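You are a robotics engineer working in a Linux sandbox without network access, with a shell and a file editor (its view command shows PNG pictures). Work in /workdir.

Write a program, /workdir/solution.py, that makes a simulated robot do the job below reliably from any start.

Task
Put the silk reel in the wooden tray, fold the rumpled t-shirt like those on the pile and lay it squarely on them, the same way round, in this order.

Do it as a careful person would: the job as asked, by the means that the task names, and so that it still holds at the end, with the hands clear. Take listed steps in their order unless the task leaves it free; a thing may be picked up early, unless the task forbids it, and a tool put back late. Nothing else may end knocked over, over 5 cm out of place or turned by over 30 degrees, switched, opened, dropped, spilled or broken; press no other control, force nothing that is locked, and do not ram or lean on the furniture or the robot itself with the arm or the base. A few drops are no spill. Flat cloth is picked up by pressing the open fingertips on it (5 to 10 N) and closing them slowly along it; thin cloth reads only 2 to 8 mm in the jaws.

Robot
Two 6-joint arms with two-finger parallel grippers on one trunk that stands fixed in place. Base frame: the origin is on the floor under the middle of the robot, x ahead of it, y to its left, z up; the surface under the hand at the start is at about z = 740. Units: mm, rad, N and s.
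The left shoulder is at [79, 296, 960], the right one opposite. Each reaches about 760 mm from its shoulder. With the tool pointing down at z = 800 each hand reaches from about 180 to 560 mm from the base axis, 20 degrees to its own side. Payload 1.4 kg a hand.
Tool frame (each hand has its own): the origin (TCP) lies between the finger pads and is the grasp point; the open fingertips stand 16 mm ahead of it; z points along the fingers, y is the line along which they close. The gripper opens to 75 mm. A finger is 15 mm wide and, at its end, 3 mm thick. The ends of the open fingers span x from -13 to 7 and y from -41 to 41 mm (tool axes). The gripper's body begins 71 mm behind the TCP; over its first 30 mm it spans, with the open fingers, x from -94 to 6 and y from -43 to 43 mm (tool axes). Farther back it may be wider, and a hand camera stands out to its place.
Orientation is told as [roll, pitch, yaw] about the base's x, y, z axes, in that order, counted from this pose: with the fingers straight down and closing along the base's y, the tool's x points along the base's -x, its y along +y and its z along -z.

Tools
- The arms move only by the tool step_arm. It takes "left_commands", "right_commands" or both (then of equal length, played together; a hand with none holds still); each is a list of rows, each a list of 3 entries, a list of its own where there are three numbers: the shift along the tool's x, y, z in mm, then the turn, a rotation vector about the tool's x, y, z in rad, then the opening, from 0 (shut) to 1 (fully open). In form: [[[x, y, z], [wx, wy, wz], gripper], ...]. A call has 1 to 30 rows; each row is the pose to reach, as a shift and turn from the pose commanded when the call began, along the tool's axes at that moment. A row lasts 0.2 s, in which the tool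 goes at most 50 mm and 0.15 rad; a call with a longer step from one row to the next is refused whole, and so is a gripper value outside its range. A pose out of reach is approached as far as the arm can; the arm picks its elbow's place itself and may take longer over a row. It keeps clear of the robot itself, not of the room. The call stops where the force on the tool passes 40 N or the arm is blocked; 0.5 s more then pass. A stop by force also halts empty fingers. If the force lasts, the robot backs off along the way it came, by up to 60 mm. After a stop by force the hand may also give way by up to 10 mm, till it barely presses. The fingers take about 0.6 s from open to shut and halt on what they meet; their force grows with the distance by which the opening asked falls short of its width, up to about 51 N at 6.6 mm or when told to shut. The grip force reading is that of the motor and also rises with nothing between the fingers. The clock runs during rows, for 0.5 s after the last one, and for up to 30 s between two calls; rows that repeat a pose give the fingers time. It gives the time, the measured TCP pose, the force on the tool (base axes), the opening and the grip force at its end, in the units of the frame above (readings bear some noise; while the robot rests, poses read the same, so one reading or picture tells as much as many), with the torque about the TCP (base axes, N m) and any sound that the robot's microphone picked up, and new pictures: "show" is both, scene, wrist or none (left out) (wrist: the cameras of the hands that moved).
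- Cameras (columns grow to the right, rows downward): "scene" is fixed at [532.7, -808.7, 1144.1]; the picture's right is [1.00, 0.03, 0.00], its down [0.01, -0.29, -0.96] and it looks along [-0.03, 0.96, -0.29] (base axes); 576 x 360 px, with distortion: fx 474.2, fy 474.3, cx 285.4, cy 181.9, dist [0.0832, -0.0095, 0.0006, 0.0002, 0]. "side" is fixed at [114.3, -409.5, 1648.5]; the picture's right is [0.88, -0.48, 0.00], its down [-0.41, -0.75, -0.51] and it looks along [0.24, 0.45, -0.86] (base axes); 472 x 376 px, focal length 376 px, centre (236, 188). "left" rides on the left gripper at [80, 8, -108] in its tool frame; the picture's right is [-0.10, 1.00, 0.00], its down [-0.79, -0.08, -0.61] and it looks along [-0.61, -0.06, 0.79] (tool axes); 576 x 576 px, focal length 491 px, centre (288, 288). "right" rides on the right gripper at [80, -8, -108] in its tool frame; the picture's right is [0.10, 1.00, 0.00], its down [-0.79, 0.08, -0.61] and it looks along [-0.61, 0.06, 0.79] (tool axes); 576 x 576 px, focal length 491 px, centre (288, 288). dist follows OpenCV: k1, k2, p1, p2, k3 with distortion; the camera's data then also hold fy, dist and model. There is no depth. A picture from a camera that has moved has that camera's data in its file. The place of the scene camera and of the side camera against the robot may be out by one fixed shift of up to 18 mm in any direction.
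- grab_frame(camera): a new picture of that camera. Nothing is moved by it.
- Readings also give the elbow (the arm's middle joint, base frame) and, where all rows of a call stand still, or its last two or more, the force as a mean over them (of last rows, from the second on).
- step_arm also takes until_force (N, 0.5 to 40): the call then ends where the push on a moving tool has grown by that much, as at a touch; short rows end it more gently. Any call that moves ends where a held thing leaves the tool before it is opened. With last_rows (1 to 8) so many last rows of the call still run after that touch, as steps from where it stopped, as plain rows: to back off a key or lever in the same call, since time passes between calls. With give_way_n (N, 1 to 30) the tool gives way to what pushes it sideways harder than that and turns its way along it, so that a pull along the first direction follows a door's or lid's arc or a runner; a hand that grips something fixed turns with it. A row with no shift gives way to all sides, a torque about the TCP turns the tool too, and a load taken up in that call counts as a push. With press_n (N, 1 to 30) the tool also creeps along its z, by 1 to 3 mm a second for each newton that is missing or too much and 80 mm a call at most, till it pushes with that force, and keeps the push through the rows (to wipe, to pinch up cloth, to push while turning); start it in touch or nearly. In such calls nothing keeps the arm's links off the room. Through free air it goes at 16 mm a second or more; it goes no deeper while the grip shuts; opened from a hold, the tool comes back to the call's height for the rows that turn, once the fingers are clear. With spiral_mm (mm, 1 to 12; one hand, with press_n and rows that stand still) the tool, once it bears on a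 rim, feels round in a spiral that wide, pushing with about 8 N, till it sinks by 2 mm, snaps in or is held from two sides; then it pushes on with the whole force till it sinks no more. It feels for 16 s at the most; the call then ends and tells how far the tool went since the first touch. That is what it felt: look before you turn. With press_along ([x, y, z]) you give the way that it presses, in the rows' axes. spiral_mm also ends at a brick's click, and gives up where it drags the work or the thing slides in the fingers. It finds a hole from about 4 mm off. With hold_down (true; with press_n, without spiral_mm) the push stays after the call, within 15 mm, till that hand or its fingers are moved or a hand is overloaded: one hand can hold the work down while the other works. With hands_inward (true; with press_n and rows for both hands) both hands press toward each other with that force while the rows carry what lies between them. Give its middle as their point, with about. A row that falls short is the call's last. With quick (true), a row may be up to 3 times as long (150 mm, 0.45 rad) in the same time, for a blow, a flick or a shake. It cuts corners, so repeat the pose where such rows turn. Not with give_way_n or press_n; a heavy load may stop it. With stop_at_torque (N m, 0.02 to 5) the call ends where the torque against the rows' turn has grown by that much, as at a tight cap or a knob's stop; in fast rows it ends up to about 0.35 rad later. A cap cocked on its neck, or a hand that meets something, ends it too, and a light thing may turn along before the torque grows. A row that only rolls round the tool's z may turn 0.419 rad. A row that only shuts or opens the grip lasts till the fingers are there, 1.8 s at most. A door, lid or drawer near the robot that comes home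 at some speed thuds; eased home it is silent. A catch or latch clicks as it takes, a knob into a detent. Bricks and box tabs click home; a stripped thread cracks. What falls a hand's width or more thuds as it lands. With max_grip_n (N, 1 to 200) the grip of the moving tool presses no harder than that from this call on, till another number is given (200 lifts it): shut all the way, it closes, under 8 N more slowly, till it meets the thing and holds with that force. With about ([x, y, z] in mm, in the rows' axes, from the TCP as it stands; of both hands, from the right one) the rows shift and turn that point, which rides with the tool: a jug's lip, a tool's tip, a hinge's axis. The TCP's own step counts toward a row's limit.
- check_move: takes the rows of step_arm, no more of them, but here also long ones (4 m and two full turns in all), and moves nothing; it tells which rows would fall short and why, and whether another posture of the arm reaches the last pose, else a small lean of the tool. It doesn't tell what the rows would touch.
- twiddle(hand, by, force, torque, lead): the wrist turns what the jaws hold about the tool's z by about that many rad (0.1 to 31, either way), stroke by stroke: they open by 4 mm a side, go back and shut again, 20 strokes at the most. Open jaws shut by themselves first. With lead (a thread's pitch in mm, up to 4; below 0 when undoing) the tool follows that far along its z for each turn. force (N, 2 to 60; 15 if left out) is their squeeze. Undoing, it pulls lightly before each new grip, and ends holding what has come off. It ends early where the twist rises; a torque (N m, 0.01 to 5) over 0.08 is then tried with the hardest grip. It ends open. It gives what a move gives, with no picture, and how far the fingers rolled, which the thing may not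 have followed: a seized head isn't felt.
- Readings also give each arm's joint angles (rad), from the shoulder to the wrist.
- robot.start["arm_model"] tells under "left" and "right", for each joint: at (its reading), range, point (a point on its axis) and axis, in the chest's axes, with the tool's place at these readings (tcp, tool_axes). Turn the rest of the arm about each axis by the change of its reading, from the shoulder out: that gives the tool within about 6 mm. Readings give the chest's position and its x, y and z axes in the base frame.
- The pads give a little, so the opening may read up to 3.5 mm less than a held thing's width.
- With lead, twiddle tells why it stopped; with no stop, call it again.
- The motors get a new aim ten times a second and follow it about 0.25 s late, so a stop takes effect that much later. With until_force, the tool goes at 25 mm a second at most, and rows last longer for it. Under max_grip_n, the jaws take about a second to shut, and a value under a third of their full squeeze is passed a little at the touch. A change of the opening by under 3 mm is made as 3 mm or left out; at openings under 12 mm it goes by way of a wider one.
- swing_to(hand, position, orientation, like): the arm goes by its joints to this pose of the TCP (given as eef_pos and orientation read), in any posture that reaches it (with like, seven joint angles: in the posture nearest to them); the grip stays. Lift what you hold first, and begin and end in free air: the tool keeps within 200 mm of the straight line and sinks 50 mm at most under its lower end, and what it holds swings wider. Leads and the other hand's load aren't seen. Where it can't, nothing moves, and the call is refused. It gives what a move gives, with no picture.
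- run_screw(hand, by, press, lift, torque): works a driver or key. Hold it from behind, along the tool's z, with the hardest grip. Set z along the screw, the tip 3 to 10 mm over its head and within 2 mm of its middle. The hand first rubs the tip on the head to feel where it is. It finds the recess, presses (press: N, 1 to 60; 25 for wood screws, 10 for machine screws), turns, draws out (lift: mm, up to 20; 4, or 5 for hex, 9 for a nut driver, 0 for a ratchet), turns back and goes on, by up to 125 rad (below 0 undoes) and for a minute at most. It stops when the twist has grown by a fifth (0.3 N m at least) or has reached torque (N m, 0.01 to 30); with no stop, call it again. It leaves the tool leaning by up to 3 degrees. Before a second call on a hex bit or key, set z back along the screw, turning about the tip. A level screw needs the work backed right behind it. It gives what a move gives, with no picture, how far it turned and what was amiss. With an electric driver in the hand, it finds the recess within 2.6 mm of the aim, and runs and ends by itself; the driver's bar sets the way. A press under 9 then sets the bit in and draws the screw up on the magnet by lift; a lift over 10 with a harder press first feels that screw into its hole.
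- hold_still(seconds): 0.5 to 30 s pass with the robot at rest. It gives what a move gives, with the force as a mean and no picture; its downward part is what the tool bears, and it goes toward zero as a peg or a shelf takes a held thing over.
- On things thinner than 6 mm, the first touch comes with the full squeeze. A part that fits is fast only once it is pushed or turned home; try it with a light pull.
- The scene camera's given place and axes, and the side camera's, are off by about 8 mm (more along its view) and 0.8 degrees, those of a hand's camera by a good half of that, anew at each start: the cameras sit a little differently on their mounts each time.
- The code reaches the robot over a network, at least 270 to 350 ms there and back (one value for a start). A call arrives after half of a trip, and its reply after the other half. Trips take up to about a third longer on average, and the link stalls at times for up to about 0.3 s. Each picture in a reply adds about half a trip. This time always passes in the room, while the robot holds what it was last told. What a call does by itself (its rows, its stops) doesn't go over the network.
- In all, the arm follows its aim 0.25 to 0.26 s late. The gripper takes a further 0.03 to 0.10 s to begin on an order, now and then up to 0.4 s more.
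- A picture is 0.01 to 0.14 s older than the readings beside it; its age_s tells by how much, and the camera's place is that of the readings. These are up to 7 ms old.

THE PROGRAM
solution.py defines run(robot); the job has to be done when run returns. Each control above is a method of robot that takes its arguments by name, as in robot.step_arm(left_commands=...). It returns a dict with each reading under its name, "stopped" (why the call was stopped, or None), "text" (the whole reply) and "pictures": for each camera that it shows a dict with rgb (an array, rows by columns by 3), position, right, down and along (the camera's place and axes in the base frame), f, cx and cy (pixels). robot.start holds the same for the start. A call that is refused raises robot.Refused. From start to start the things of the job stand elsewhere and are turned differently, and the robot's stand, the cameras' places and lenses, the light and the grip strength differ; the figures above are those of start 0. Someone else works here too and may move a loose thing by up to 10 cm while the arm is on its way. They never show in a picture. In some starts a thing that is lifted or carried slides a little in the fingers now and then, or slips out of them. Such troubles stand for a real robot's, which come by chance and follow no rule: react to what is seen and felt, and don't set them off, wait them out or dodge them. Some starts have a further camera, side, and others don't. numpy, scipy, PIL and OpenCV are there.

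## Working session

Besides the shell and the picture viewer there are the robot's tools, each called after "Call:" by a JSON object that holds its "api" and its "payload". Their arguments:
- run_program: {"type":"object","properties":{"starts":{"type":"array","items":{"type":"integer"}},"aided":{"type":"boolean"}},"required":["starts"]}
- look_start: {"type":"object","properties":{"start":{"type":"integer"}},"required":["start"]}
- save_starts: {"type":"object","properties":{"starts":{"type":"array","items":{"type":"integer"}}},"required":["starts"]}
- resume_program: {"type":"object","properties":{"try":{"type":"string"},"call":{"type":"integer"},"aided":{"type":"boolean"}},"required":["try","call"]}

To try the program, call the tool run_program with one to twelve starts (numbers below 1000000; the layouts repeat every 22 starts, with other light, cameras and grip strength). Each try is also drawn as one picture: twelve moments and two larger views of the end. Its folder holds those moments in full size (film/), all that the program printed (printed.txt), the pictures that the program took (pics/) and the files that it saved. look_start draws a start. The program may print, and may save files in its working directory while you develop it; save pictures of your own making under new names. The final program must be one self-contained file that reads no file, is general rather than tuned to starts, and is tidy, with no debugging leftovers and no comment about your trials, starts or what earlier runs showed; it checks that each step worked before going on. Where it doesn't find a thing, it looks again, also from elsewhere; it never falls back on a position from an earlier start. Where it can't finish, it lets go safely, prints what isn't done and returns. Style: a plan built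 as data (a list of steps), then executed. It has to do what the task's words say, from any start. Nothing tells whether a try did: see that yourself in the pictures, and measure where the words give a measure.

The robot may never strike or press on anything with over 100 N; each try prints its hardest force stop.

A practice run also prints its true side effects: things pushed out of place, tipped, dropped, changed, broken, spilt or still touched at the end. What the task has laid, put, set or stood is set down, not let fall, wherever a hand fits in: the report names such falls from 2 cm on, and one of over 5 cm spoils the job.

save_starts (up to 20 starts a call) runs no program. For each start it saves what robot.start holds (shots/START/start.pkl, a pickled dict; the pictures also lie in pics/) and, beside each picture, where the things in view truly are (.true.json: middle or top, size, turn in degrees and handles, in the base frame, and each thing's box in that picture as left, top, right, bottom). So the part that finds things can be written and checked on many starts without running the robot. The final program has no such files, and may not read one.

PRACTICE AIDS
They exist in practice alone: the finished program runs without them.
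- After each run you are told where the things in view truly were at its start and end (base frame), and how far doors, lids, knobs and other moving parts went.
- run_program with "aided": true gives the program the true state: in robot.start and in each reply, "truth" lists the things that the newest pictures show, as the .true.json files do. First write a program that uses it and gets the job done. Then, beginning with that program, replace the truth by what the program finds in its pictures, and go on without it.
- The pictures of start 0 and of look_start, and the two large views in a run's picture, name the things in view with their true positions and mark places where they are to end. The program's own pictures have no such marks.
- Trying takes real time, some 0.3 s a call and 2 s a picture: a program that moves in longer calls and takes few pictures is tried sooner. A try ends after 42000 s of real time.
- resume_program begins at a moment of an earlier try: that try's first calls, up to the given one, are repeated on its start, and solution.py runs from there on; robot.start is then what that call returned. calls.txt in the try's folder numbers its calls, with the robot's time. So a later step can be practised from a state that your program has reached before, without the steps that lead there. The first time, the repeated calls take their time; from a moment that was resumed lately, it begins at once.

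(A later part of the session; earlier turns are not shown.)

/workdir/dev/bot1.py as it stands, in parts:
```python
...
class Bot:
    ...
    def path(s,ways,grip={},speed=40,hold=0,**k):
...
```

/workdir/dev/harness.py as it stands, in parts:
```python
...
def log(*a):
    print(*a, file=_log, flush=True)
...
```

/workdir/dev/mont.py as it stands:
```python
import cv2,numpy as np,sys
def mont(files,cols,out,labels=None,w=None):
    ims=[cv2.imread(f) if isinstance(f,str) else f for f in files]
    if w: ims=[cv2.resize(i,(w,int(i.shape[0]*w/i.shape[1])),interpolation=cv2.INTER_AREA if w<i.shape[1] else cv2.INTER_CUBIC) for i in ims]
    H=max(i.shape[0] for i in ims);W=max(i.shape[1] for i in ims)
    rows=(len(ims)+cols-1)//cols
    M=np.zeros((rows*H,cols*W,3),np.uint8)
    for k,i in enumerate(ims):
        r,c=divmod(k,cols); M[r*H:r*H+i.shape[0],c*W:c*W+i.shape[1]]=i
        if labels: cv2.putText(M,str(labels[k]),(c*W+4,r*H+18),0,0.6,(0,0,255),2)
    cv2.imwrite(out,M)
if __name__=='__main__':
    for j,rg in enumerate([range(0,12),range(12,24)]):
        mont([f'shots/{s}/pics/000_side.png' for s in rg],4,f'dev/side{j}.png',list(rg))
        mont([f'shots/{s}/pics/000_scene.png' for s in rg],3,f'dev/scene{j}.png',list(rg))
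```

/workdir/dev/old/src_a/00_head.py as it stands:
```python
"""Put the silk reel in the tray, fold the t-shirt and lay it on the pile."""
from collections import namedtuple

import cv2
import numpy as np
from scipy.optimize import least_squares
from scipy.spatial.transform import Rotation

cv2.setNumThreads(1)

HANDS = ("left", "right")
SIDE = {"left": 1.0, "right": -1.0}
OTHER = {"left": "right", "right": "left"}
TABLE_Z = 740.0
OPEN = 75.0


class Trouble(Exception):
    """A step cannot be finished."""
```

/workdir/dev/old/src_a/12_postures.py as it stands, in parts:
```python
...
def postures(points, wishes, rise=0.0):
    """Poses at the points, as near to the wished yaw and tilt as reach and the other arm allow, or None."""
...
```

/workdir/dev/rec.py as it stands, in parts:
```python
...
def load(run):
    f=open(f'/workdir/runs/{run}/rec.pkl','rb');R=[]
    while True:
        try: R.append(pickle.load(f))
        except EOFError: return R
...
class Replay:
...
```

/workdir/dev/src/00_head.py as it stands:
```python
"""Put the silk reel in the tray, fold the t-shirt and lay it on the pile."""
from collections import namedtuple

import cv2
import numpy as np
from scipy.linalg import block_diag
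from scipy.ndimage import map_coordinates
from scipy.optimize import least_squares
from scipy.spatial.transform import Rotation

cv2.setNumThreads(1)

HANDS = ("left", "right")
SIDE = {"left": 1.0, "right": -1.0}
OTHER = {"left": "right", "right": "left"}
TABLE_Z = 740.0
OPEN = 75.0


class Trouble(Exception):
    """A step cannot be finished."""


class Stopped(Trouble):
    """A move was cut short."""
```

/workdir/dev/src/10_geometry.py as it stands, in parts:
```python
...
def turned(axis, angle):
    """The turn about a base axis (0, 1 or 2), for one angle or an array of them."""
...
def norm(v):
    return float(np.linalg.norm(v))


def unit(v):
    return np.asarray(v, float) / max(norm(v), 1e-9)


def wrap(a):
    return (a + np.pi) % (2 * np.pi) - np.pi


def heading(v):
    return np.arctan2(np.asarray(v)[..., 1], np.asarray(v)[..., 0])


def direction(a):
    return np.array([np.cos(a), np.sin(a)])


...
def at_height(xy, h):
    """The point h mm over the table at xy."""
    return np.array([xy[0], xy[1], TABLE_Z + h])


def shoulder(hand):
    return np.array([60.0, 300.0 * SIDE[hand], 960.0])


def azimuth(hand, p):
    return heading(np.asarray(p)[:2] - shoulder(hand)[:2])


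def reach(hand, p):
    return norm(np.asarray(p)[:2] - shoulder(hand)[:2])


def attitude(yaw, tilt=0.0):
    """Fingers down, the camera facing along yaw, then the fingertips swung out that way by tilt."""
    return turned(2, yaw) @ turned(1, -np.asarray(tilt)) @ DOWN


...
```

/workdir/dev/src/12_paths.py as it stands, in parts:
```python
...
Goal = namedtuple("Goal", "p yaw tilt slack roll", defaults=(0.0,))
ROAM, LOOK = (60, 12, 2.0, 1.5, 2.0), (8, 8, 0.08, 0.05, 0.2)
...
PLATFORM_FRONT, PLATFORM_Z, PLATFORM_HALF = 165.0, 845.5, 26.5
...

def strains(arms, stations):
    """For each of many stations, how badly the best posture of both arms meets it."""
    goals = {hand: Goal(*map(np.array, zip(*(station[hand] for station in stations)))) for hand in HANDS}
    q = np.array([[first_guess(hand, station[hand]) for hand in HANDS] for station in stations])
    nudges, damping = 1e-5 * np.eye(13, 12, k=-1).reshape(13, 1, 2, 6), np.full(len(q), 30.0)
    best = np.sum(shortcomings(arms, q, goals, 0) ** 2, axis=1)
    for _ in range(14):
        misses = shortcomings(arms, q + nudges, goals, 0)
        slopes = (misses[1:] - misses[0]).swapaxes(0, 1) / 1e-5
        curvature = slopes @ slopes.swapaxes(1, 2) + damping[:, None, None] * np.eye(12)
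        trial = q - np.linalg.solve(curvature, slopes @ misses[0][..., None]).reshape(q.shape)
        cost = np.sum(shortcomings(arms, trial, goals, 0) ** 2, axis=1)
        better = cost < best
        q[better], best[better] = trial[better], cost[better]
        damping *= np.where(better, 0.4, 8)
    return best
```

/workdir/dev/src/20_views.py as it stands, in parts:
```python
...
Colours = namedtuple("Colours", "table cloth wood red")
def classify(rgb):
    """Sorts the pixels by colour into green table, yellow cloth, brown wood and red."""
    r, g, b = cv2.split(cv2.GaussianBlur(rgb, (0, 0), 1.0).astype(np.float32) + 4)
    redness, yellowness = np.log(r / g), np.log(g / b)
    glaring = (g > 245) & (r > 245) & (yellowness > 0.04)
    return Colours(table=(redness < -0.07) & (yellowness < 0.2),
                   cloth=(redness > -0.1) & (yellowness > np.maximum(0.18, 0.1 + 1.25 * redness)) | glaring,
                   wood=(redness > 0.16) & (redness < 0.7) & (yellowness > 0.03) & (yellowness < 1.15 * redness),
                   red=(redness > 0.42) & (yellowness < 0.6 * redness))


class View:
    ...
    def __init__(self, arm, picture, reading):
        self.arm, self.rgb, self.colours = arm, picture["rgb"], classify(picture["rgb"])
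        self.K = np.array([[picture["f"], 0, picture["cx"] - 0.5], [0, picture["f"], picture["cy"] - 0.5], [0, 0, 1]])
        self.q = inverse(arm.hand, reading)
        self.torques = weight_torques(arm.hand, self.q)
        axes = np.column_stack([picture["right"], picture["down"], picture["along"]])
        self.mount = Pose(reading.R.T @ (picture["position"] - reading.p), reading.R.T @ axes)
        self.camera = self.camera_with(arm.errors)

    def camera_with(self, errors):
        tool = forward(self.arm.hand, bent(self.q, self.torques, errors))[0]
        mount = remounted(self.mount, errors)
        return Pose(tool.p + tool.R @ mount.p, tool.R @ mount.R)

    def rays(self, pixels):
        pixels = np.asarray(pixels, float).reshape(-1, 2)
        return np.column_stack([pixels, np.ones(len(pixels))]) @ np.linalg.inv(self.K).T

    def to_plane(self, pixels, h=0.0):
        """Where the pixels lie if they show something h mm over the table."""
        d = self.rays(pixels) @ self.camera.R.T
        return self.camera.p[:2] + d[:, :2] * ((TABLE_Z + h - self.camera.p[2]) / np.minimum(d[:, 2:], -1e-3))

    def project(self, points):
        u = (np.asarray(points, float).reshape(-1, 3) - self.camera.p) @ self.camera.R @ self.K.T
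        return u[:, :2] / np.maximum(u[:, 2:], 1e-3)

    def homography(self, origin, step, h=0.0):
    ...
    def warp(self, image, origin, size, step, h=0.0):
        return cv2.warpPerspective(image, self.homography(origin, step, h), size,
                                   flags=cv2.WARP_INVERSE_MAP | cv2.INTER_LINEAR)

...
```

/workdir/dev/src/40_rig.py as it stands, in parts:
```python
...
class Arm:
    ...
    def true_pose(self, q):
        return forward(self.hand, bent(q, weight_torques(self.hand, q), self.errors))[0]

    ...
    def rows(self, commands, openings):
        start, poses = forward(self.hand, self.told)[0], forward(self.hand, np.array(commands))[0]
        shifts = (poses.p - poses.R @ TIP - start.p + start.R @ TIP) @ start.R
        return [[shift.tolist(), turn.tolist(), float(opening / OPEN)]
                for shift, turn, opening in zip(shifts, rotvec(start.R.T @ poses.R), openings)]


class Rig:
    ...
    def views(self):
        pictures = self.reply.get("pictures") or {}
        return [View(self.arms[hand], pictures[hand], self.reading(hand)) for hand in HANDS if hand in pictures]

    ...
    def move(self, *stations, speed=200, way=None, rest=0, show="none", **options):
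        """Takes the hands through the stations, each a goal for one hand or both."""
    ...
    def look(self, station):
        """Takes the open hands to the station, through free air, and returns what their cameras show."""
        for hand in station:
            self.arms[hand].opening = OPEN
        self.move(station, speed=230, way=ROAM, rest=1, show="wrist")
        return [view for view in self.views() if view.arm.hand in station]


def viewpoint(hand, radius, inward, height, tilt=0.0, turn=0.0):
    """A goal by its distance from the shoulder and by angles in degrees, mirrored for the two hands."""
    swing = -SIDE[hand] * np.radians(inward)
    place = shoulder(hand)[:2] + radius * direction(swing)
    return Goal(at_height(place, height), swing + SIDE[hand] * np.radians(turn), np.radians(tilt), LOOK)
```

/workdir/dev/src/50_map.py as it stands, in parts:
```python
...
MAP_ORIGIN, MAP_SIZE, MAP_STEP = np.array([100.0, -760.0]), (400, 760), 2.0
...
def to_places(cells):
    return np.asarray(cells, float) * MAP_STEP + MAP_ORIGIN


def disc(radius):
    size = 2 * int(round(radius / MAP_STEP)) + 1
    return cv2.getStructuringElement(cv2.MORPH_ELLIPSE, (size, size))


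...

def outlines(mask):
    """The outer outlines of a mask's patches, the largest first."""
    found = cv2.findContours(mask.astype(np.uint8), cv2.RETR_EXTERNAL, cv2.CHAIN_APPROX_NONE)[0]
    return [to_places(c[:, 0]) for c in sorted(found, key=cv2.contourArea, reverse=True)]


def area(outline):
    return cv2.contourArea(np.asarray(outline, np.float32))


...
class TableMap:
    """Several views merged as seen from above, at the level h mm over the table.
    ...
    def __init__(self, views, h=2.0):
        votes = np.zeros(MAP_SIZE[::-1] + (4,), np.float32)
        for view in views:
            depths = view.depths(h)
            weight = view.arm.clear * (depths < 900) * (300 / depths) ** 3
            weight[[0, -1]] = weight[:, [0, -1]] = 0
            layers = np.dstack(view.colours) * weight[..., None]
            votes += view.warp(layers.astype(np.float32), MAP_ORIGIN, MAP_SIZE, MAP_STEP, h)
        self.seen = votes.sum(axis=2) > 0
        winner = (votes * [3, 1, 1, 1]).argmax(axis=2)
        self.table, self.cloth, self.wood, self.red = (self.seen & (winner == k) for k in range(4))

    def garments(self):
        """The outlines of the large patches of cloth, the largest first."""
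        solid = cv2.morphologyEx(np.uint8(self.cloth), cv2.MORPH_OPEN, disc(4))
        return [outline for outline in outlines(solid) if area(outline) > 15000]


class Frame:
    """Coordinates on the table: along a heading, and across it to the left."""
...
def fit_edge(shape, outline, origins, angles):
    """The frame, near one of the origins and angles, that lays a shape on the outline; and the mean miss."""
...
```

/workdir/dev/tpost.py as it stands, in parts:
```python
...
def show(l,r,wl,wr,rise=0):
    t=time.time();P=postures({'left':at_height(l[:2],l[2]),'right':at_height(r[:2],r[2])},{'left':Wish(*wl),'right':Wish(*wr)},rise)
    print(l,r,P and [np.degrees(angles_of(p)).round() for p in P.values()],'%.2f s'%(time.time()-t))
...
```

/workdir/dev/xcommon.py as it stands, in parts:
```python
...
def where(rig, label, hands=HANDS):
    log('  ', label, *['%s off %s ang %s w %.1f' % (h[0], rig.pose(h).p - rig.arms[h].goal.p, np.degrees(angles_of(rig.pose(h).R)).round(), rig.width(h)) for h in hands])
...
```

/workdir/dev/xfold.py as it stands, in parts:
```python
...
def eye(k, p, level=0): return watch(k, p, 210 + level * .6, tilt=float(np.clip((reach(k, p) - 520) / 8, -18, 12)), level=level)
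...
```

```bash
cd /workdir/dev; mkdir -p old/src1; cp src/* harness.py xcommon.py xfold.py xgrip.py fake.py old/src1/
python3 - <<'E'
import re
def sub(f,a,b):
    s=open(f).read(); assert a in s,(f,a); open(f,'w').write(s.replace(a,b,1))
# postures instead of strains
sub('src/12_paths.py','''def strains(arms, stations):
    """For each of many stations, how badly the best posture of both arms meets it."""''','''def postures(arms, stations):
    """For each of many stations, the best joint angles of both arms and how badly they meet it."""''')
sub('src/12_paths.py','''        damping *= np.where(better, 0.4, 8)
    return best
''','''        damping *= np.where(better, 0.4, 8)
    return q, best


def facing(hand, place, closing):
    """The yaw nearest to the arm's own heading at which the jaws close along a heading."""
    outward = azimuth(hand, place)
    return outward + wrap(2 * (closing - np.pi / 2 - outward)) / 2


def shifted(station, shift, slack=None):
    return {hand: goal._replace(p=goal.p + shift, slack=slack or goal.slack) for hand, goal in station.items()}


def lifted(station, h, slack=None):
    return shifted(station, [0, 0, h], slack)

''')
sub('src/20_views.py','''        self.camera = self.camera_with(arm.errors)
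''','''        self.camera = self.camera_with(arm.errors)
        self.jaws_open = arm.opening == OPEN

    def clear(self):
        """The part of the picture that neither the fingers nor what they hold can hide."""
        mask = self.arm.clear.copy()
        mask[[0, -1]] = mask[:, [0, -1]] = 0
        if not self.jaws_open:
            mask[190:, 170:406] = 0
        return mask
''')
sub('src/20_views.py','''        u = (np.asarray(points, float).reshape(-1, 3) - self.camera.p) @ self.camera.R @ self.K.T
        return u[:, :2] / np.maximum(u[:, 2:], 1e-3)
''','''        u = (points - self.camera.p) @ self.camera.R @ self.K.T
        return u[..., :2] / np.maximum(u[..., 2:], 1e-3)

    def read(self, layer, points):
        """The values of a layer of the picture at points of the room; zero outside the picture."""
        return map_coordinates(np.float32(layer), np.moveaxis(self.project(points)[..., ::-1], -1, 0), order=1)
''')
sub('src/10_geometry.py','''    """The point h mm over the table at xy."""
    return np.array([xy[0], xy[1], TABLE_Z + h])''','''    """The point h mm over the table at xy, for one place or many."""
    return np.insert(np.asarray(xy, float)[..., :2], 2, TABLE_Z + h, axis=-1)''')
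sub('src/50_map.py','''        votes = np.zeros(MAP_SIZE[::-1] + (4,), np.float32)
        for view in views:
            depths = view.depths(h)
            weight = view.arm.clear * (depths < 900) * (300 / depths) ** 3
            weight[[0, -1]] = weight[:, [0, -1]] = 0
            layers = np.dstack(view.colours) * weight[..., None]
            votes += view.warp(layers.astype(np.float32), MAP_ORIGIN, MAP_SIZE, MAP_STEP, h)
        self.seen = votes.sum(axis=2) > 0
        winner = (votes * [3, 1, 1, 1]).argmax(axis=2)
        self.table, self.cloth, self.wood, self.red = (self.seen & (winner == k) for k in range(4))

    def garments(self):
        """The outlines of the large patches of cloth, the largest first."""
        solid = cv2.morphologyEx(np.uint8(self.cloth), cv2.MORPH_OPEN, disc(4))
        return [outline for outline in outlines(solid) if area(outline) > 15000]
''','''        votes = np.zeros(MAP_SIZE[::-1] + (5,), np.float32)
        for view in views:
            depths = view.depths(h)
            weight = view.clear() * (depths < 900) * (300 / depths) ** 3
            layers = np.dstack([*view.colours, np.ones_like(weight)]) * weight[..., None]
            votes += view.warp(layers.astype(np.float32), MAP_ORIGIN, MAP_SIZE, MAP_STEP, h)
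        self.seen = votes[..., 4] > 0
        winner = (votes * [3, 1, 1, 1, 0.01]).argmax(axis=2)
        self.table, self.cloth, self.wood, self.red = (self.seen & (winner == k) for k in range(4))

    def taken(self):
        """Where something other than bare table was seen."""
        return solid(self.seen & ~self.table, 4)
''')
sub('src/50_map.py','''def disc(radius):
    size = 2 * int(round(radius / MAP_STEP)) + 1
    return cv2.getStructuringElement(cv2.MORPH_ELLIPSE, (size, size))
''','''def solid(mask, radius):
    """The mask without its parts that are too thin to hold a disc."""
    size = 2 * int(round(radius / MAP_STEP)) + 1
    return cv2.morphologyEx(np.uint8(mask), cv2.MORPH_OPEN, cv2.getStructuringElement(cv2.MORPH_ELLIPSE, (size, size))) > 0
''')
sub('src/50_map.py','''def outlines(mask):
    """The outer outlines of a mask's patches, the largest first."""
    found = cv2.findContours(mask.astype(np.uint8), cv2.RETR_EXTERNAL, cv2.CHAIN_APPROX_NONE)[0]
    return [to_places(c[:, 0]) for c in sorted(found, key=cv2.contourArea, reverse=True)]
''','''def outlines(mask, least=0.0):
    """The outer outlines of a mask's patches from the least area on, the largest first."""
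    found = [to_places(c[:, 0]) for c in cv2.findContours(np.uint8(mask), cv2.RETR_EXTERNAL, cv2.CHAIN_APPROX_NONE)[0]]
    return sorted((outline for outline in found if area(outline) >= least), key=area, reverse=True)
''')
sub('src/40_rig.py','''        """Takes the open hands to the station, through free air, and returns what their cameras show."""
        for hand in station:
            self.arms[hand].opening = OPEN
        self.move(station, speed=230, way=ROAM, rest=1, show="wrist")
        return [view for view in self.views() if view.arm.hand in station]


def viewpoint(hand, radius, inward, height, tilt=0.0, turn=0.0):
    """A goal by its distance from the shoulder and by angles in degrees, mirrored for the two hands."""
    swing = -SIDE[hand] * np.radians(inward)
    place = shoulder(hand)[:2] + radius * direction(swing)
    return Goal(at_height(place, height), swing + SIDE[hand] * np.radians(turn), np.radians(tilt), LOOK)
''','''        """Takes the hands to the station, through free air, and returns what their cameras show."""
        self.move(station, speed=230, way=ROAM, rest=1, show="wrist")
        return {view.arm.hand: view for view in self.views()}

    def backed_off(self, station, distance):
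        """The station with each hand drawn back along its fingers."""
        whole = {hand: station.get(hand, arm.goal) for hand, arm in self.arms.items()}
        axes = {hand: self.arms[hand].true_pose(q).R[:, 2] for hand, q in zip(HANDS, postures(self.arms, [whole])[0][0])}
        return {hand: goal._replace(p=goal.p - distance * axes[hand], slack=(*goal.slack[:3], 0.1, goal.slack[4]),
                                    tilt=np.arctan2(axes[hand][:2] @ direction(goal.yaw), -axes[hand][2]))
                for hand, goal in station.items()}

    def goals(self, hands=HANDS):
        return {hand: self.arms[hand].goal for hand in hands}

    def open_with_next_move(self, hands=HANDS, opening=OPEN):
        for hand in hands:
            self.arms[hand].opening = opening
''')
sub('src/00_head.py','''class Stopped(Trouble):
    """A move was cut short."""
''','''class Stopped(Trouble):
    """A move was cut short."""
''')
E
cat > src/60_find.py <<'E'


# ---------------------------------------------------------------- looking for things

# Viewpoints for either hand: distance from the shoulder, inward swing, height, tilt and turn (mm and degrees).
SURVEY = [(230, -15, 195, -15, 0), (300, -12, 250, 0, 0), (400, 10, 150, 0, 40), (400, 10, 150, 0, -40),
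          (480, 20, 180, 15, 0), (320, 33, 245, 0, 0), (230, 35, 195, -15, 0)]
OUTSKIRTS = [(260, -50, 230, -10, 0), (420, -35, 220, 5, 0), (500, -8, 220, 15, 0), (360, 20, 280, 15, 0)]
PARKING = (300, -25, 250, 0, 0)

REEL_RADIUS, REEL_LENGTH = 16.5, 42.0
TRAY_SIZE, TRAY_HEIGHT, TRAY_FLOOR = np.array([130.0, 110.0]), 20.0, 4.0
PILE_HEIGHT = 42.0
FOLDED = np.array([(-114, 0), (-114, 92), (88, 92), (114, 57), (102, 35), (102, -35), (114, -57), (88, -92),
                   (-114, -92), (-114, 0)], float)       # outline of a folded shirt, the collar ahead

Sight = namedtuple("Sight", "frame sure lying", defaults=(False,))


def viewpoint(hand, radius, inward, height, tilt, turn):
    swing = -SIDE[hand] * np.radians(inward)
    place = shoulder(hand)[:2] + radius * direction(swing)
    return Goal(at_height(place, height), swing + SIDE[hand] * np.radians(turn), np.radians(tilt), LOOK)


def alone(hand, goal):
    """A station for one hand, with the other out of its way."""
    return {hand: goal, OTHER[hand]: viewpoint(OTHER[hand], *PARKING)}


def nearer_hand(place):
    return min(HANDS, key=lambda hand: reach(hand, place))


def watching(hand, place, level=0.0, turn=0.0, lean=0.0):
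    """A goal from which the hand's camera has a place in the clear middle of its picture, as steeply as may be."""
    h, yaw = 210 + 0.6 * level, azimuth(hand, place) + turn
    tilt = np.radians(np.clip((reach(hand, place) - 520) / 8, -18, 12)) + lean
    camera, ray = np.array([(82, 0, -124), (-0.468, 0, 0.899)]) @ attitude(yaw, tilt).T
    middle = camera - ray * (h - level + camera[2]) / ray[2]
    return Goal(at_height(place - middle[:2], h), yaw, tilt, LOOK)


def gaze(rig, viewpoints):
    return [view for v in viewpoints for view in rig.look({hand: viewpoint(hand, *v) for hand in HANDS}).values()]


def inspect(rig, hand, place, level=0.0, lean=0.0):
    """Two views of a place from different sides."""
    return [rig.look(alone(hand, watching(hand, place, level, turn, lean)))[hand] for turn in (-0.5, 0.5)]


def locate(rig, name, find, last, level=0.0, lean=0.0, hand=None):
    """Looks closely where a thing was last seen. Follows it if it has moved, and searches the table if it is gone."""
    searches = [SURVEY, OUTSKIRTS]
    for _ in range(6):
        if last:
            place = last.frame.origin
            last = find(inspect(rig, hand or nearer_hand(place), place, level, lean))
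            if last and last.sure and norm(last.frame.origin - place) < 50:
                return last
        elif searches:
            last = find(gaze(rig, searches.pop(0)))
    raise Trouble(f"the {name} is not to be seen")


def find_tray(views):
    """The frame of the tray, along its longer side."""
    for outline in outlines(solid(TableMap(views, TRAY_HEIGHT).wood, 5), 3000):
        middle, sides, degrees = cv2.minAreaRect(np.float32(outline))
        if min(sides) > 55 and max(sides) < 175 and middle[0] > PLATFORM_FRONT + 30:
            frame = Frame(middle, np.radians(degrees + 90 * (sides[1] > sides[0])))
            return Sight(frame, np.all(abs(np.sort(sides)[::-1] - TRAY_SIZE) < 16))
    return None


def reel_surface():
    """Points on an upright reel about its middle, their normals, and which of them lie on the thread."""
    ring = np.array([[*direction(angle), 0] for angle in np.arange(16) * np.pi / 8])
    up = np.tile([0.0, 0.0, 1.0], (16, 1))
    bands = [(14.5 * ring + z * up, ring) for z in (-14, -5, 5, 13)]
    bands += [(radius * ring + end * REEL_LENGTH / 2 * up, end * up) for end in (-1, 1) for radius in (8, 14.5)]
    points, normals = map(np.vstack, zip(*bands))
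    return points, normals, normals[:, 2] == 0


def reel_match(views, middles, axes):
    """For each of the middles, the share of the reel's visible surface that has the right colour in the views."""
    points, normals, thread = reel_surface()
    points, right, total = middles[:, None] + points @ axes.T, 0.0, 1e-6
    for view in views:
        weight = np.maximum(normals @ axes.T @ unit(view.camera.p - middles.mean(axis=0)) - 0.25, 0)
        weight = weight * view.read(view.clear(), points)
        red, table = (view.read(layer, points) for layer in (view.colours.red, view.colours.table))
        right = right + np.sum(weight * np.where(thread, red, 1 - red - table), axis=1)
        total = total + weight.sum(axis=1)
    return right / (total + 1)


def find_reel(views):
    """The reel, standing or lying; a lying reel's frame runs along its axis."""
    best, sight = 0.55, None
    stances = [(False, 0.0)] + [(True, angle) for angle in np.arange(8) * np.pi / 8]
    for patch in outlines(solid(TableMap(views, REEL_LENGTH / 2).red, 4), 120)[:4]:
        for lying, angle in stances:
            axes, middle = turned(2, angle) @ turned(1, lying * np.pi / 2), patch.mean(axis=0)
            for step in (5.0, 1.0):
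                places = middle + step * np.mgrid[-4:5, -4:5].reshape(2, -1).T
                match = reel_match(views, at_height(places, REEL_RADIUS if lying else REEL_LENGTH / 2), axes)
                middle = places[match > match.max() - 0.015].mean(axis=0)
            if match.max() > best:
                best, sight = match.max(), Sight(Frame(middle, angle), match.max() > 0.75, lying)
    return sight


def find_pile(views):
    """The frame of the pile's top shirt, toward its collar."""
    for outline in outlines(solid(TableMap(views, PILE_HEIGHT - 8).cloth, 4), 15000):
        if area(outline) < 60000:
            middle, _, degrees = cv2.minAreaRect(np.float32(outline))
            frame, miss = fit_edge(FOLDED, outline, np.array([middle]), np.radians(degrees + np.arange(0, 360, 90)))
            return Sight(frame, miss < 6)
    return None
E
cat > tf.py <<'E'
from rec import *
import json
T=json.load(open('layouts.json'))
for d in sorted(glob.glob('/workdir/runs/01[15]_start*')):
    run=os.path.basename(d);t=T[str(int(run.split('start')[1])%22)]
    if not os.path.exists(d+'/cal.pkl'): continue
    R=Replay(run);pics=[i for i,r in enumerate(R.R) if 'left' in r[2].get('pictures',{})];V=R.views(pics[:8]);s=''
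    t0=time.time()
    for f,k in((find_reel,'silk'),(find_tray,'wooden'),(find_pile,'folded')):
        x=f(V);s+=' | %s '%k[0]+('None' if not x else '%s %.0f %d%d'%((x.frame.origin-t[k]['centre'][:2]).round(),np.degrees(wrap(x.frame.angle)),x.sure,x.lying))
    print(run,s,'%.1fs'%(time.time()-t0))
E
python3 tf.py
```

```text
011_start0  | s [-10.   3.] 0 10 | w [-2.  0.] 162 10 | f [-3. -0.] 3 10 0.8s
011_start103  | s [2. 4.] 0 10 | w [-1.  1.] 153 10 | f [4. 3.] 2 10 0.7s
011_start125  | s [2. 6.] 0 10 | w [-2.  3.] 153 10 | f [4. 5.] 2 10 0.8s
011_start147  | s None | w [-1.  3.] 153 10 | f [5. 3.] 3 10 0.4s
011_start15  | s [4. 7.] 0 10 | w [-1.  4.] 154 10 | f [6. 5.] 2 10 0.8s
011_start21  | s [ -9. -17.] 0 10 | w [ 16. -16.] 150 10 | f [-13. -12.] -0 10 0.8s
011_start3  | s [9. 5.] 0 10 | w [10.  5.] 142 10 | f [14.  5.] 1 10 0.7s
011_start37  | s [4. 7.] 0 10 | w [-2.  2.] 153 10 | f [7. 5.] 2 10 0.7s
011_start59  | s [4. 5.] 0 10 | w [-1.  2.] 153 10 | f [6. 4.] 1 10 0.8s
011_start81  | s [5. 6.] 0 10 | w [-1.  4.] 154 10 | f [6. 4.] 2 10 0.8s
011_start9  | s [4. 0.] 0 10 | w [1. 1.] 169 10 | f [ 5. -1.] 2 10 0.7s
015_start16  | s [-19.  -2.] 0 10 | w [-7. -1.] 162 10 | f [-18.  -1.] 1 10 0.7s
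015_start21  | s [ -9. -17.] 0 10 | w [ 17. -16.] 151 10 | f [-12. -12.] -0 10 0.8s
015_start26  | s [ 8. 14.] 0 10 | w [-15. -32.] 13 00 | f [12.  9.] 3 10 0.7s
015_start31  | s None | w [1. 1.] 169 10 | f [ 4. -0.] 3 10 0.4s
015_start38  | s [-21.  -4.] 0 10 | w [-9. -0.] 162 10 | f [-19.   1.] 1 10 0.8s
015_start4  | s [ 9. 13.] 0 10 | w [-13.   8.] 158 10 | f [13.  8.] 3 10 0.7s
015_start48  | s [ 6. 18.] 0 10 | w [-22. -35.] 14 00 | f [10. 11.] 3 10 0.7s
015_start53  | s [6. 1.] 0 10 | w [1. 2.] 169 10 | f [6. 0.] 2 10 0.8s
015_start60  | s [-18.  -1.] 0 10 | w [-7.  1.] 162 10 | f [-16.   0.] 2 10 0.7s
015_start75  | s [4. 2.] 0 10 | w [-0.  1.] 169 10 | f [23.  0.] -176 00 0.8s
015_start8  | s [-1. -7.] 0 10 | w [ 43. -26.] 67 00 | f [ 2. -6.] 2 10 0.8s
015_start9  | s [ 5. -1.] 0 10 | w [1. 1.] 169 10 | f [ 5. -1.] 2 10 0.7s
```

```bash
cd /workdir/dev; cat > tf2.py <<'E'
from rec import *
import json
T=json.load(open('layouts.json'));rows=[]
for run,k in (('011_start147','silk'),('015_start31','silk'),('015_start75','folded'),('015_start9','silk')):
    t=T[str(int(run.split('start')[1])%22)]
    R=Replay(run);pics=[i for i,r in enumerate(R.R) if 'left' in r[2].get('pictures',{})];V=R.views(pics[:8]);row=[]
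    for v in V:
        u,w=v.project(np.array(t[k]['centre'])).astype(int)
        if 40<u<536 and 40<w<536 and v.clear()[w,u] and len(row)<6:
            c=v.colours;im=np.zeros_like(v.rgb);im[c.table]=(60,90,0);im[c.cloth]=(0,220,220);im[c.wood]=(30,80,160);im[c.red]=(0,0,255)
            r=50 if k=='silk' else 220
            row+=[cv2.resize(cv2.getRectSubPix(x,(2*r,2*r),(float(u),float(w))),(250,250)) for x in (np.ascontiguousarray(v.rgb[...,::-1]),im)]
            if k=='silk': print(run,v.rgb[w+8,u],v.rgb[w-15,u+6])
    rows.append(np.hstack(row+[np.zeros((250,250,3),'u1')]*(6-len(row))))
cv2.imwrite('t.png',np.vstack(rows))
E
python3 tf2.py
```

```text
011_start147 [254 254 253] [86 36 33]
011_start147 [247 233 184] [52 24 23]
015_start31 [96 81 71] [84 33 28]
015_start31 [254 251 255] [83 30 29]
015_start9 [176 151 114] [71 20 16]
015_start9 [170 142 105] [62 16 12]
```

View /workdir/dev/t.png

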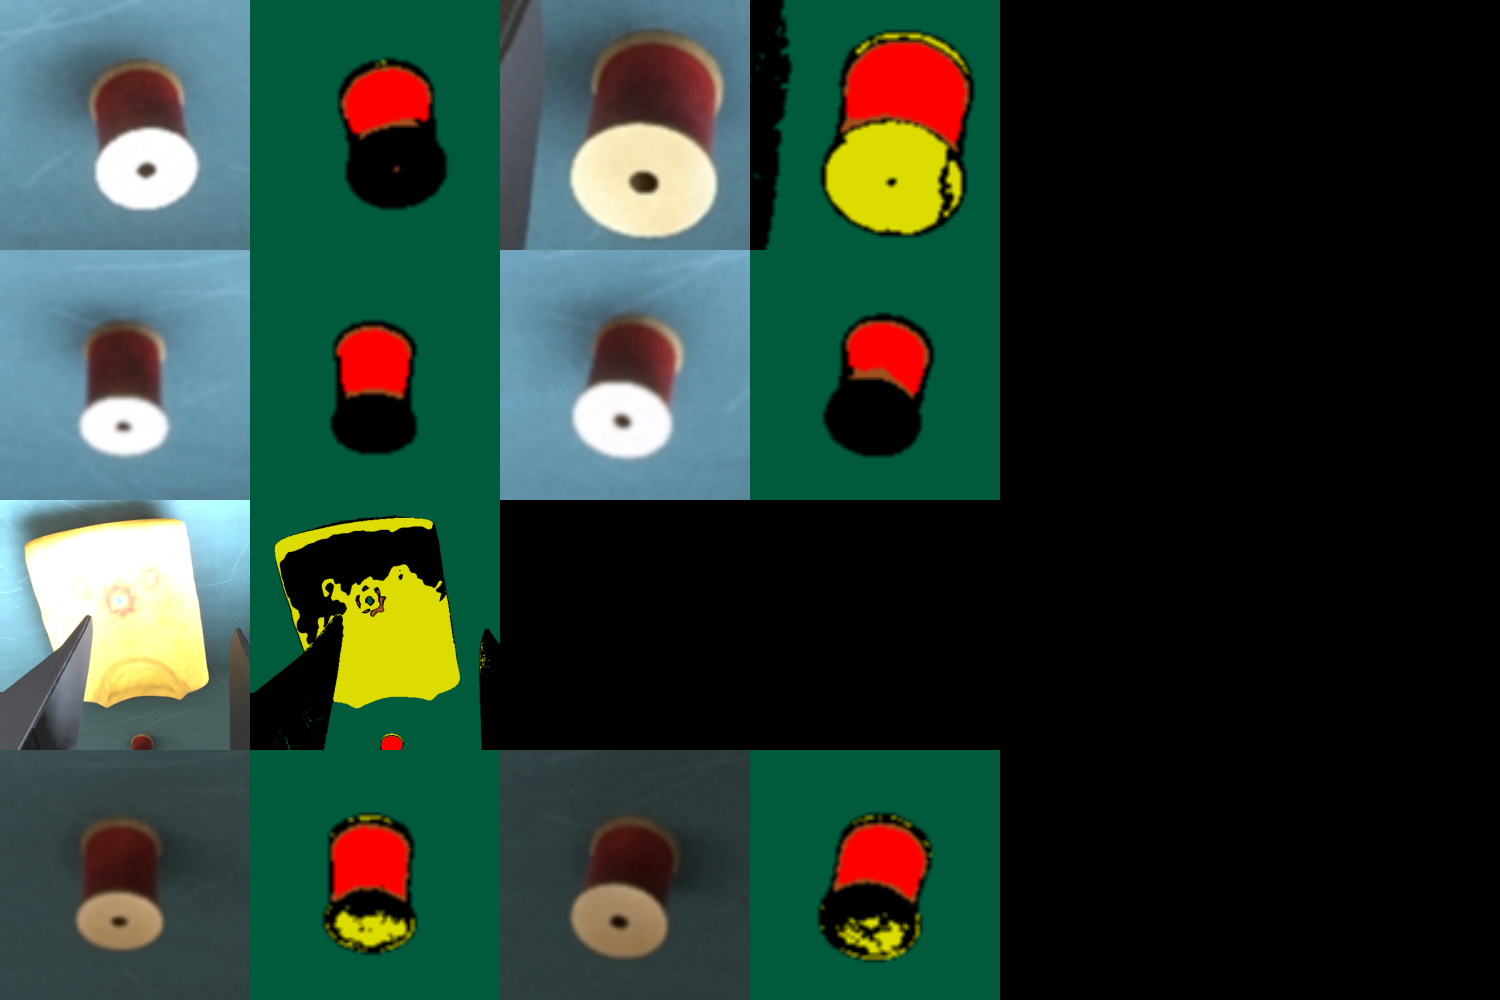

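```bash
cd /workdir/dev; python3 - <<'E'
def sub(f,a,b):
    s=open(f).read(); assert a in s,(f,a); open(f,'w').write(s.replace(a,b,1))
sub('src/20_views.py','''    glaring = (g > 245) & (r > 245) & (yellowness > 0.04)
    return Colours(table=(redness < -0.07) & (yellowness < 0.2),
                   cloth=(redness > -0.1) & (yellowness > np.maximum(0.18, 0.1 + 1.25 * redness)) | glaring,
''','''    table = (redness < -0.07) & (yellowness < 0.2)
    cloth = (redness > -0.1) & (yellowness > np.maximum(0.18, 0.1 + 1.25 * redness))
    glare = (g > 240) & (r > 240) & ~cloth
    patches = cv2.connectedComponents(cv2.dilate(np.uint8(glare), np.ones((7, 7))))[1]
    amid_cloth = np.bincount(patches.ravel(), (np.float32(cloth) - table).ravel()) > 0
    return Colours(table=table, cloth=cloth | glare & (amid_cloth[patches] | (yellowness > 0.04)),
''')
sub('src/60_find.py','''    for patch in outlines(solid(TableMap(views, REEL_LENGTH / 2).red, 4), 120)[:4]:
''','''    patches = outlines(solid(TableMap(views, REEL_LENGTH / 2).red, 4), 120)
    for patch in [patch for patch in patches if area(patch) < 2500 and patch[:, 0].min() > TABLE_FRONT][:8]:
''')
sub('src/60_find.py','middle[0] > PLATFORM_FRONT + 30','middle[0] > TABLE_FRONT')
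sub('src/00_head.py','TABLE_Z = 740.0\n','TABLE_Z, TABLE_FRONT = 740.0, 200.0      # the top, and from where on it is in easy reach\n')
E
python3 tf.py | cut -c1-100 | grep -E '147|31|75|start9'; python3 - <<'E'
import os;os.chdir('/workdir/dev')
from rec import *
for run in ('011_start147','015_start31'):
    R=Replay(run);pics=[i for i,r in enumerate(R.R) if 'left' in r[2].get('pictures',{})];V=R.views(pics[:8])
    print([(o.mean(0).round(),area(o)) for o in outlines(TableMap(V,21).red,20)])
E
```

```text
011_start147  | s None | w [-1.  3.] 153 10 | f [5. 3.] 3 10 0.3s
011_start9  | s [4. 0.] 0 10 | w [1. 1.] 169 10 | f [ 5. -1.] 2 10 0.6s
015_start31  | s None | w [1. 1.] 169 10 | f [ 4. -0.] 2 10 0.3s
015_start75  | s [4. 2.] 0 10 | w [-0.  1.] 169 10 | f [ 4. -0.] 2 10 0.6s
015_start9  | s [ 5. -1.] 0 10 | w [1. 1.] 169 10 | f [ 5. -1.] 2 10 0.6s
[(array([ 525., -302.]), 384.0), (array([455.,  76.]), 74.0)]
[(array([ 537., -429.]), 220.0)]
```

```bash
cd /workdir/dev; python3 - <<'E'
import os;os.chdir('/workdir/dev')
from rec import *
for run,p in (('011_start147',(536,-303)),('015_start31',(547,-430))):
    R=Replay(run);pics=[i for i,r in enumerate(R.R) if 'left' in r[2].get('pictures',{})];V=R.views(pics[:8])
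    print([(o.mean(0).round(),area(o)) for o in outlines(solid(TableMap(V,21).red,4),20)])
    print([float(reel_match([v],at_height(np.array([p]),21),np.eye(3))[0].round(2)) for v in V], reel_match(V,at_height(np.array([p]),21),np.eye(3)))
    print([(o.mean(0).round(),area(o)) for o in outlines(solid(TableMap(V,12).red,4),20)])
E
```

```text
[(array([ 533., -292.]), 56.0), (array([ 522., -308.]), 40.0)]
[0.0, 0.55, 0.0, 0.0, 0.0, 0.9, 0.0, 0.95, 0.0, 0.92, 0.0, 0.0, 0.0, 0.0, 0.0, 0.0] [0.91]
[(array([ 525., -307.]), 128.0), (array([ 538., -294.]), 96.0)]
[(array([ 534., -423.]), 84.0)]
[0.0, 0.89, 0.0, 0.0, 0.0, 0.89, 0.0, 0.17, 0.0, 0.0, 0.0, 0.0, 0.0, 0.0, 0.0, 0.0] [0.91]
[(array([ 540., -427.]), 362.0)]
```

```bash
cd /workdir/dev; sed -i 's/outlines(solid(TableMap(views, REEL_LENGTH \/ 2).red, 4), 120)/outlines(solid(TableMap(views, 12).red, 2), 80)/' src/60_find.py; python3 tf.py | cut -c1-42 | paste - - -; python3 - <<'E'
import os;os.chdir('/workdir/dev')
from rec import *
import inspect as I
src=open('src/60_find.py').read();src=src[src.index('def find_reel'):src.index('def find_pile')].replace("            if match.max() > best:","            S.append((round(match.max(),2),int(lying),tuple(middle.round().astype(int).tolist())))\n            if match.max() > best:")
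exec(src)
for run in ('011_start147','015_start31','015_start8','011_start3','015_start21','015_start4','011_start0'):
    R=Replay(run);pics=[i for i,r in enumerate(R.R) if 'left' in r[2].get('pictures',{})];V=R.views(pics[:8]);S=[];s=find_reel(V)
    near=[x for x in S if norm(np.array(x[2])-s.frame.origin)<40];far=[x for x in S if x not in near]
    print(run,'up',max(x[0] for x in near if not x[1]),'lying',max(x[0] for x in near if x[1]),'others',max(far,default=None))
E
```

```text
011_start0  | s [-10.   3.] 0 10 | w [-2. 	011_start103  | s [2. 4.] 0 10 | w [-1.  1	011_start125  | s [1. 6.] 0 10 | w [-2.  3
011_start147  | s [2. 5.] 0 10 | w [-1.  3	011_start15  | s [4. 7.] 0 10 | w [-1.  4.	011_start21  | s [ -9. -16.] 0 10 | w [ 16
011_start3  | s [9. 5.] 0 10 | w [10.  5.]	011_start37  | s [4. 7.] 0 10 | w [-2.  2.	011_start59  | s [4. 5.] 0 10 | w [-1.  2.
011_start81  | s [5. 6.] 0 10 | w [-1.  4.	011_start9  | s [4. 0.] 0 10 | w [1. 1.] 1	015_start16  | s [-19.  -2.] 0 10 | w [-7.
015_start21  | s [ -9. -17.] 0 10 | w [ 17	015_start26  | s [ 8. 15.] 0 10 | w [-15. 	015_start31  | s [5. 0.] 0 10 | w [1. 1.] 
015_start38  | s [-21.  -4.] 0 10 | w [-9.	015_start4  | s [ 9. 13.] 0 10 | w [-13.  	015_start48  | s [ 6. 19.] 0 10 | w [-22. 
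015_start53  | s [6. 1.] 0 10 | w [1. 2.] 	015_start60  | s [-18.  -1.] 0 10 | w [-7.	015_start75  | s [4. 2.] 0 10 | w [-0.  1.
015_start8  | s [-2. -7.] 0 10 | w [ 43. -	015_start9  | s [ 4. -1.] 0 10 | w [1. 1.]	
011_start147 up 0.93 lying 0.48 others None
015_start31 up 0.92 lying 0.51 others None
015_start8 up 0.97 lying 0.53 others (np.float64(0.89), 0, (468, 171))
011_start3 up 0.99 lying 0.64 others (np.float64(0.79), 0, (466, 49))
015_start21 up 0.98 lying 0.67 others (np.float64(0.75), 0, (543, -79))
015_start4 up 0.98 lying 0.56 others (np.float64(0.83), 0, (469, 136))
011_start0 up 0.97 lying 0.5 others None
```

```bash
cd /workdir/dev; python3 - <<'E'
import os;os.chdir('/workdir/dev')
from rec import *
for d in sorted(glob.glob('/workdir/runs/01[15]_start*'))[::2]:
    run=os.path.basename(d)
    R=Replay(run);pics=[i for i,r in enumerate(R.R) if 'left' in r[2].get('pictures',{})];V=R.views(pics[:8]);s=find_reel(V);A=[];B=[]
    for v in V:
        r,g,b=cv2.split(cv2.GaussianBlur(v.rgb,(0,0),1.0).astype('f4')+4);top=cv2.dilate(r,np.ones((61,61)))
        m=cv2.erode(np.uint8(v.colours.red)&v.clear(),np.ones((3,3)))>0;px=np.argwhere(m)[:,::-1]
        if not len(px): continue
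        P=v.to_plane(px,15);F=np.c_[np.log(r/g)[m],(r/top)[m]];near=np.linalg.norm(P-s.frame.origin,axis=1)<40
        A.append(F[near]);B.append(F[~near&(P[:,0]>300)&(abs(P[:,1]-60)<200)])
    A,B=np.vstack(A),np.vstack(B)
    print(run,'reel',np.percentile(A,[5,50,95],axis=0).T.ravel(),'flower',len(B) and np.percentile(B,[5,50,95],axis=0).T.ravel())
E
```

```text
011_start0 reel [0.69 0.94 1.11 0.22 0.29 0.52] flower [0.51 0.61 0.7  0.96 0.99 1.  ]
011_start125 reel [0.57 0.9  1.07 0.24 0.31 0.42] flower [0.45 0.56 0.8  0.19 0.94 1.  ]
011_start15 reel [0.57 0.88 1.07 0.21 0.31 0.42] flower [0.54 0.79 0.89 0.65 0.78 0.98]
011_start3 reel [0.74 0.98 1.1  0.43 0.53 0.64] flower [0.69 0.8  0.91 0.58 0.72 0.93]
011_start59 reel [0.53 0.84 1.   0.29 0.39 0.54] flower [0.69 0.82 0.88 0.72 0.85 0.92]
011_start9 reel [0.8  1.07 1.16 0.26 0.36 0.72] flower [0.61 0.76 0.9  0.7  0.86 0.93]
015_start21 reel [0.82 1.04 1.14 0.36 0.4  0.57] flower [0.61 0.9  0.98 0.7  0.81 0.95]
015_start31 reel [0.55 0.77 0.94 0.25 0.29 0.54] flower [0.46 0.58 0.77 0.3  0.97 1.  ]
015_start4 reel [0.66 1.04 1.18 0.28 0.38 0.53] flower [0.66 0.81 0.87 0.82 0.97 1.  ]
015_start53 reel [0.68 0.92 1.04 0.25 0.41 0.64] flower [0.66 0.78 0.88 0.8  0.91 0.95]
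015_start75 reel [0.7  0.97 1.09 0.25 0.36 0.78] flower [0.58 0.87 0.94 0.78 0.89 0.96]
015_start9 reel [0.79 1.07 1.17 0.25 0.36 0.72] flower [0.61 0.76 0.9  0.71 0.86 0.93]
```

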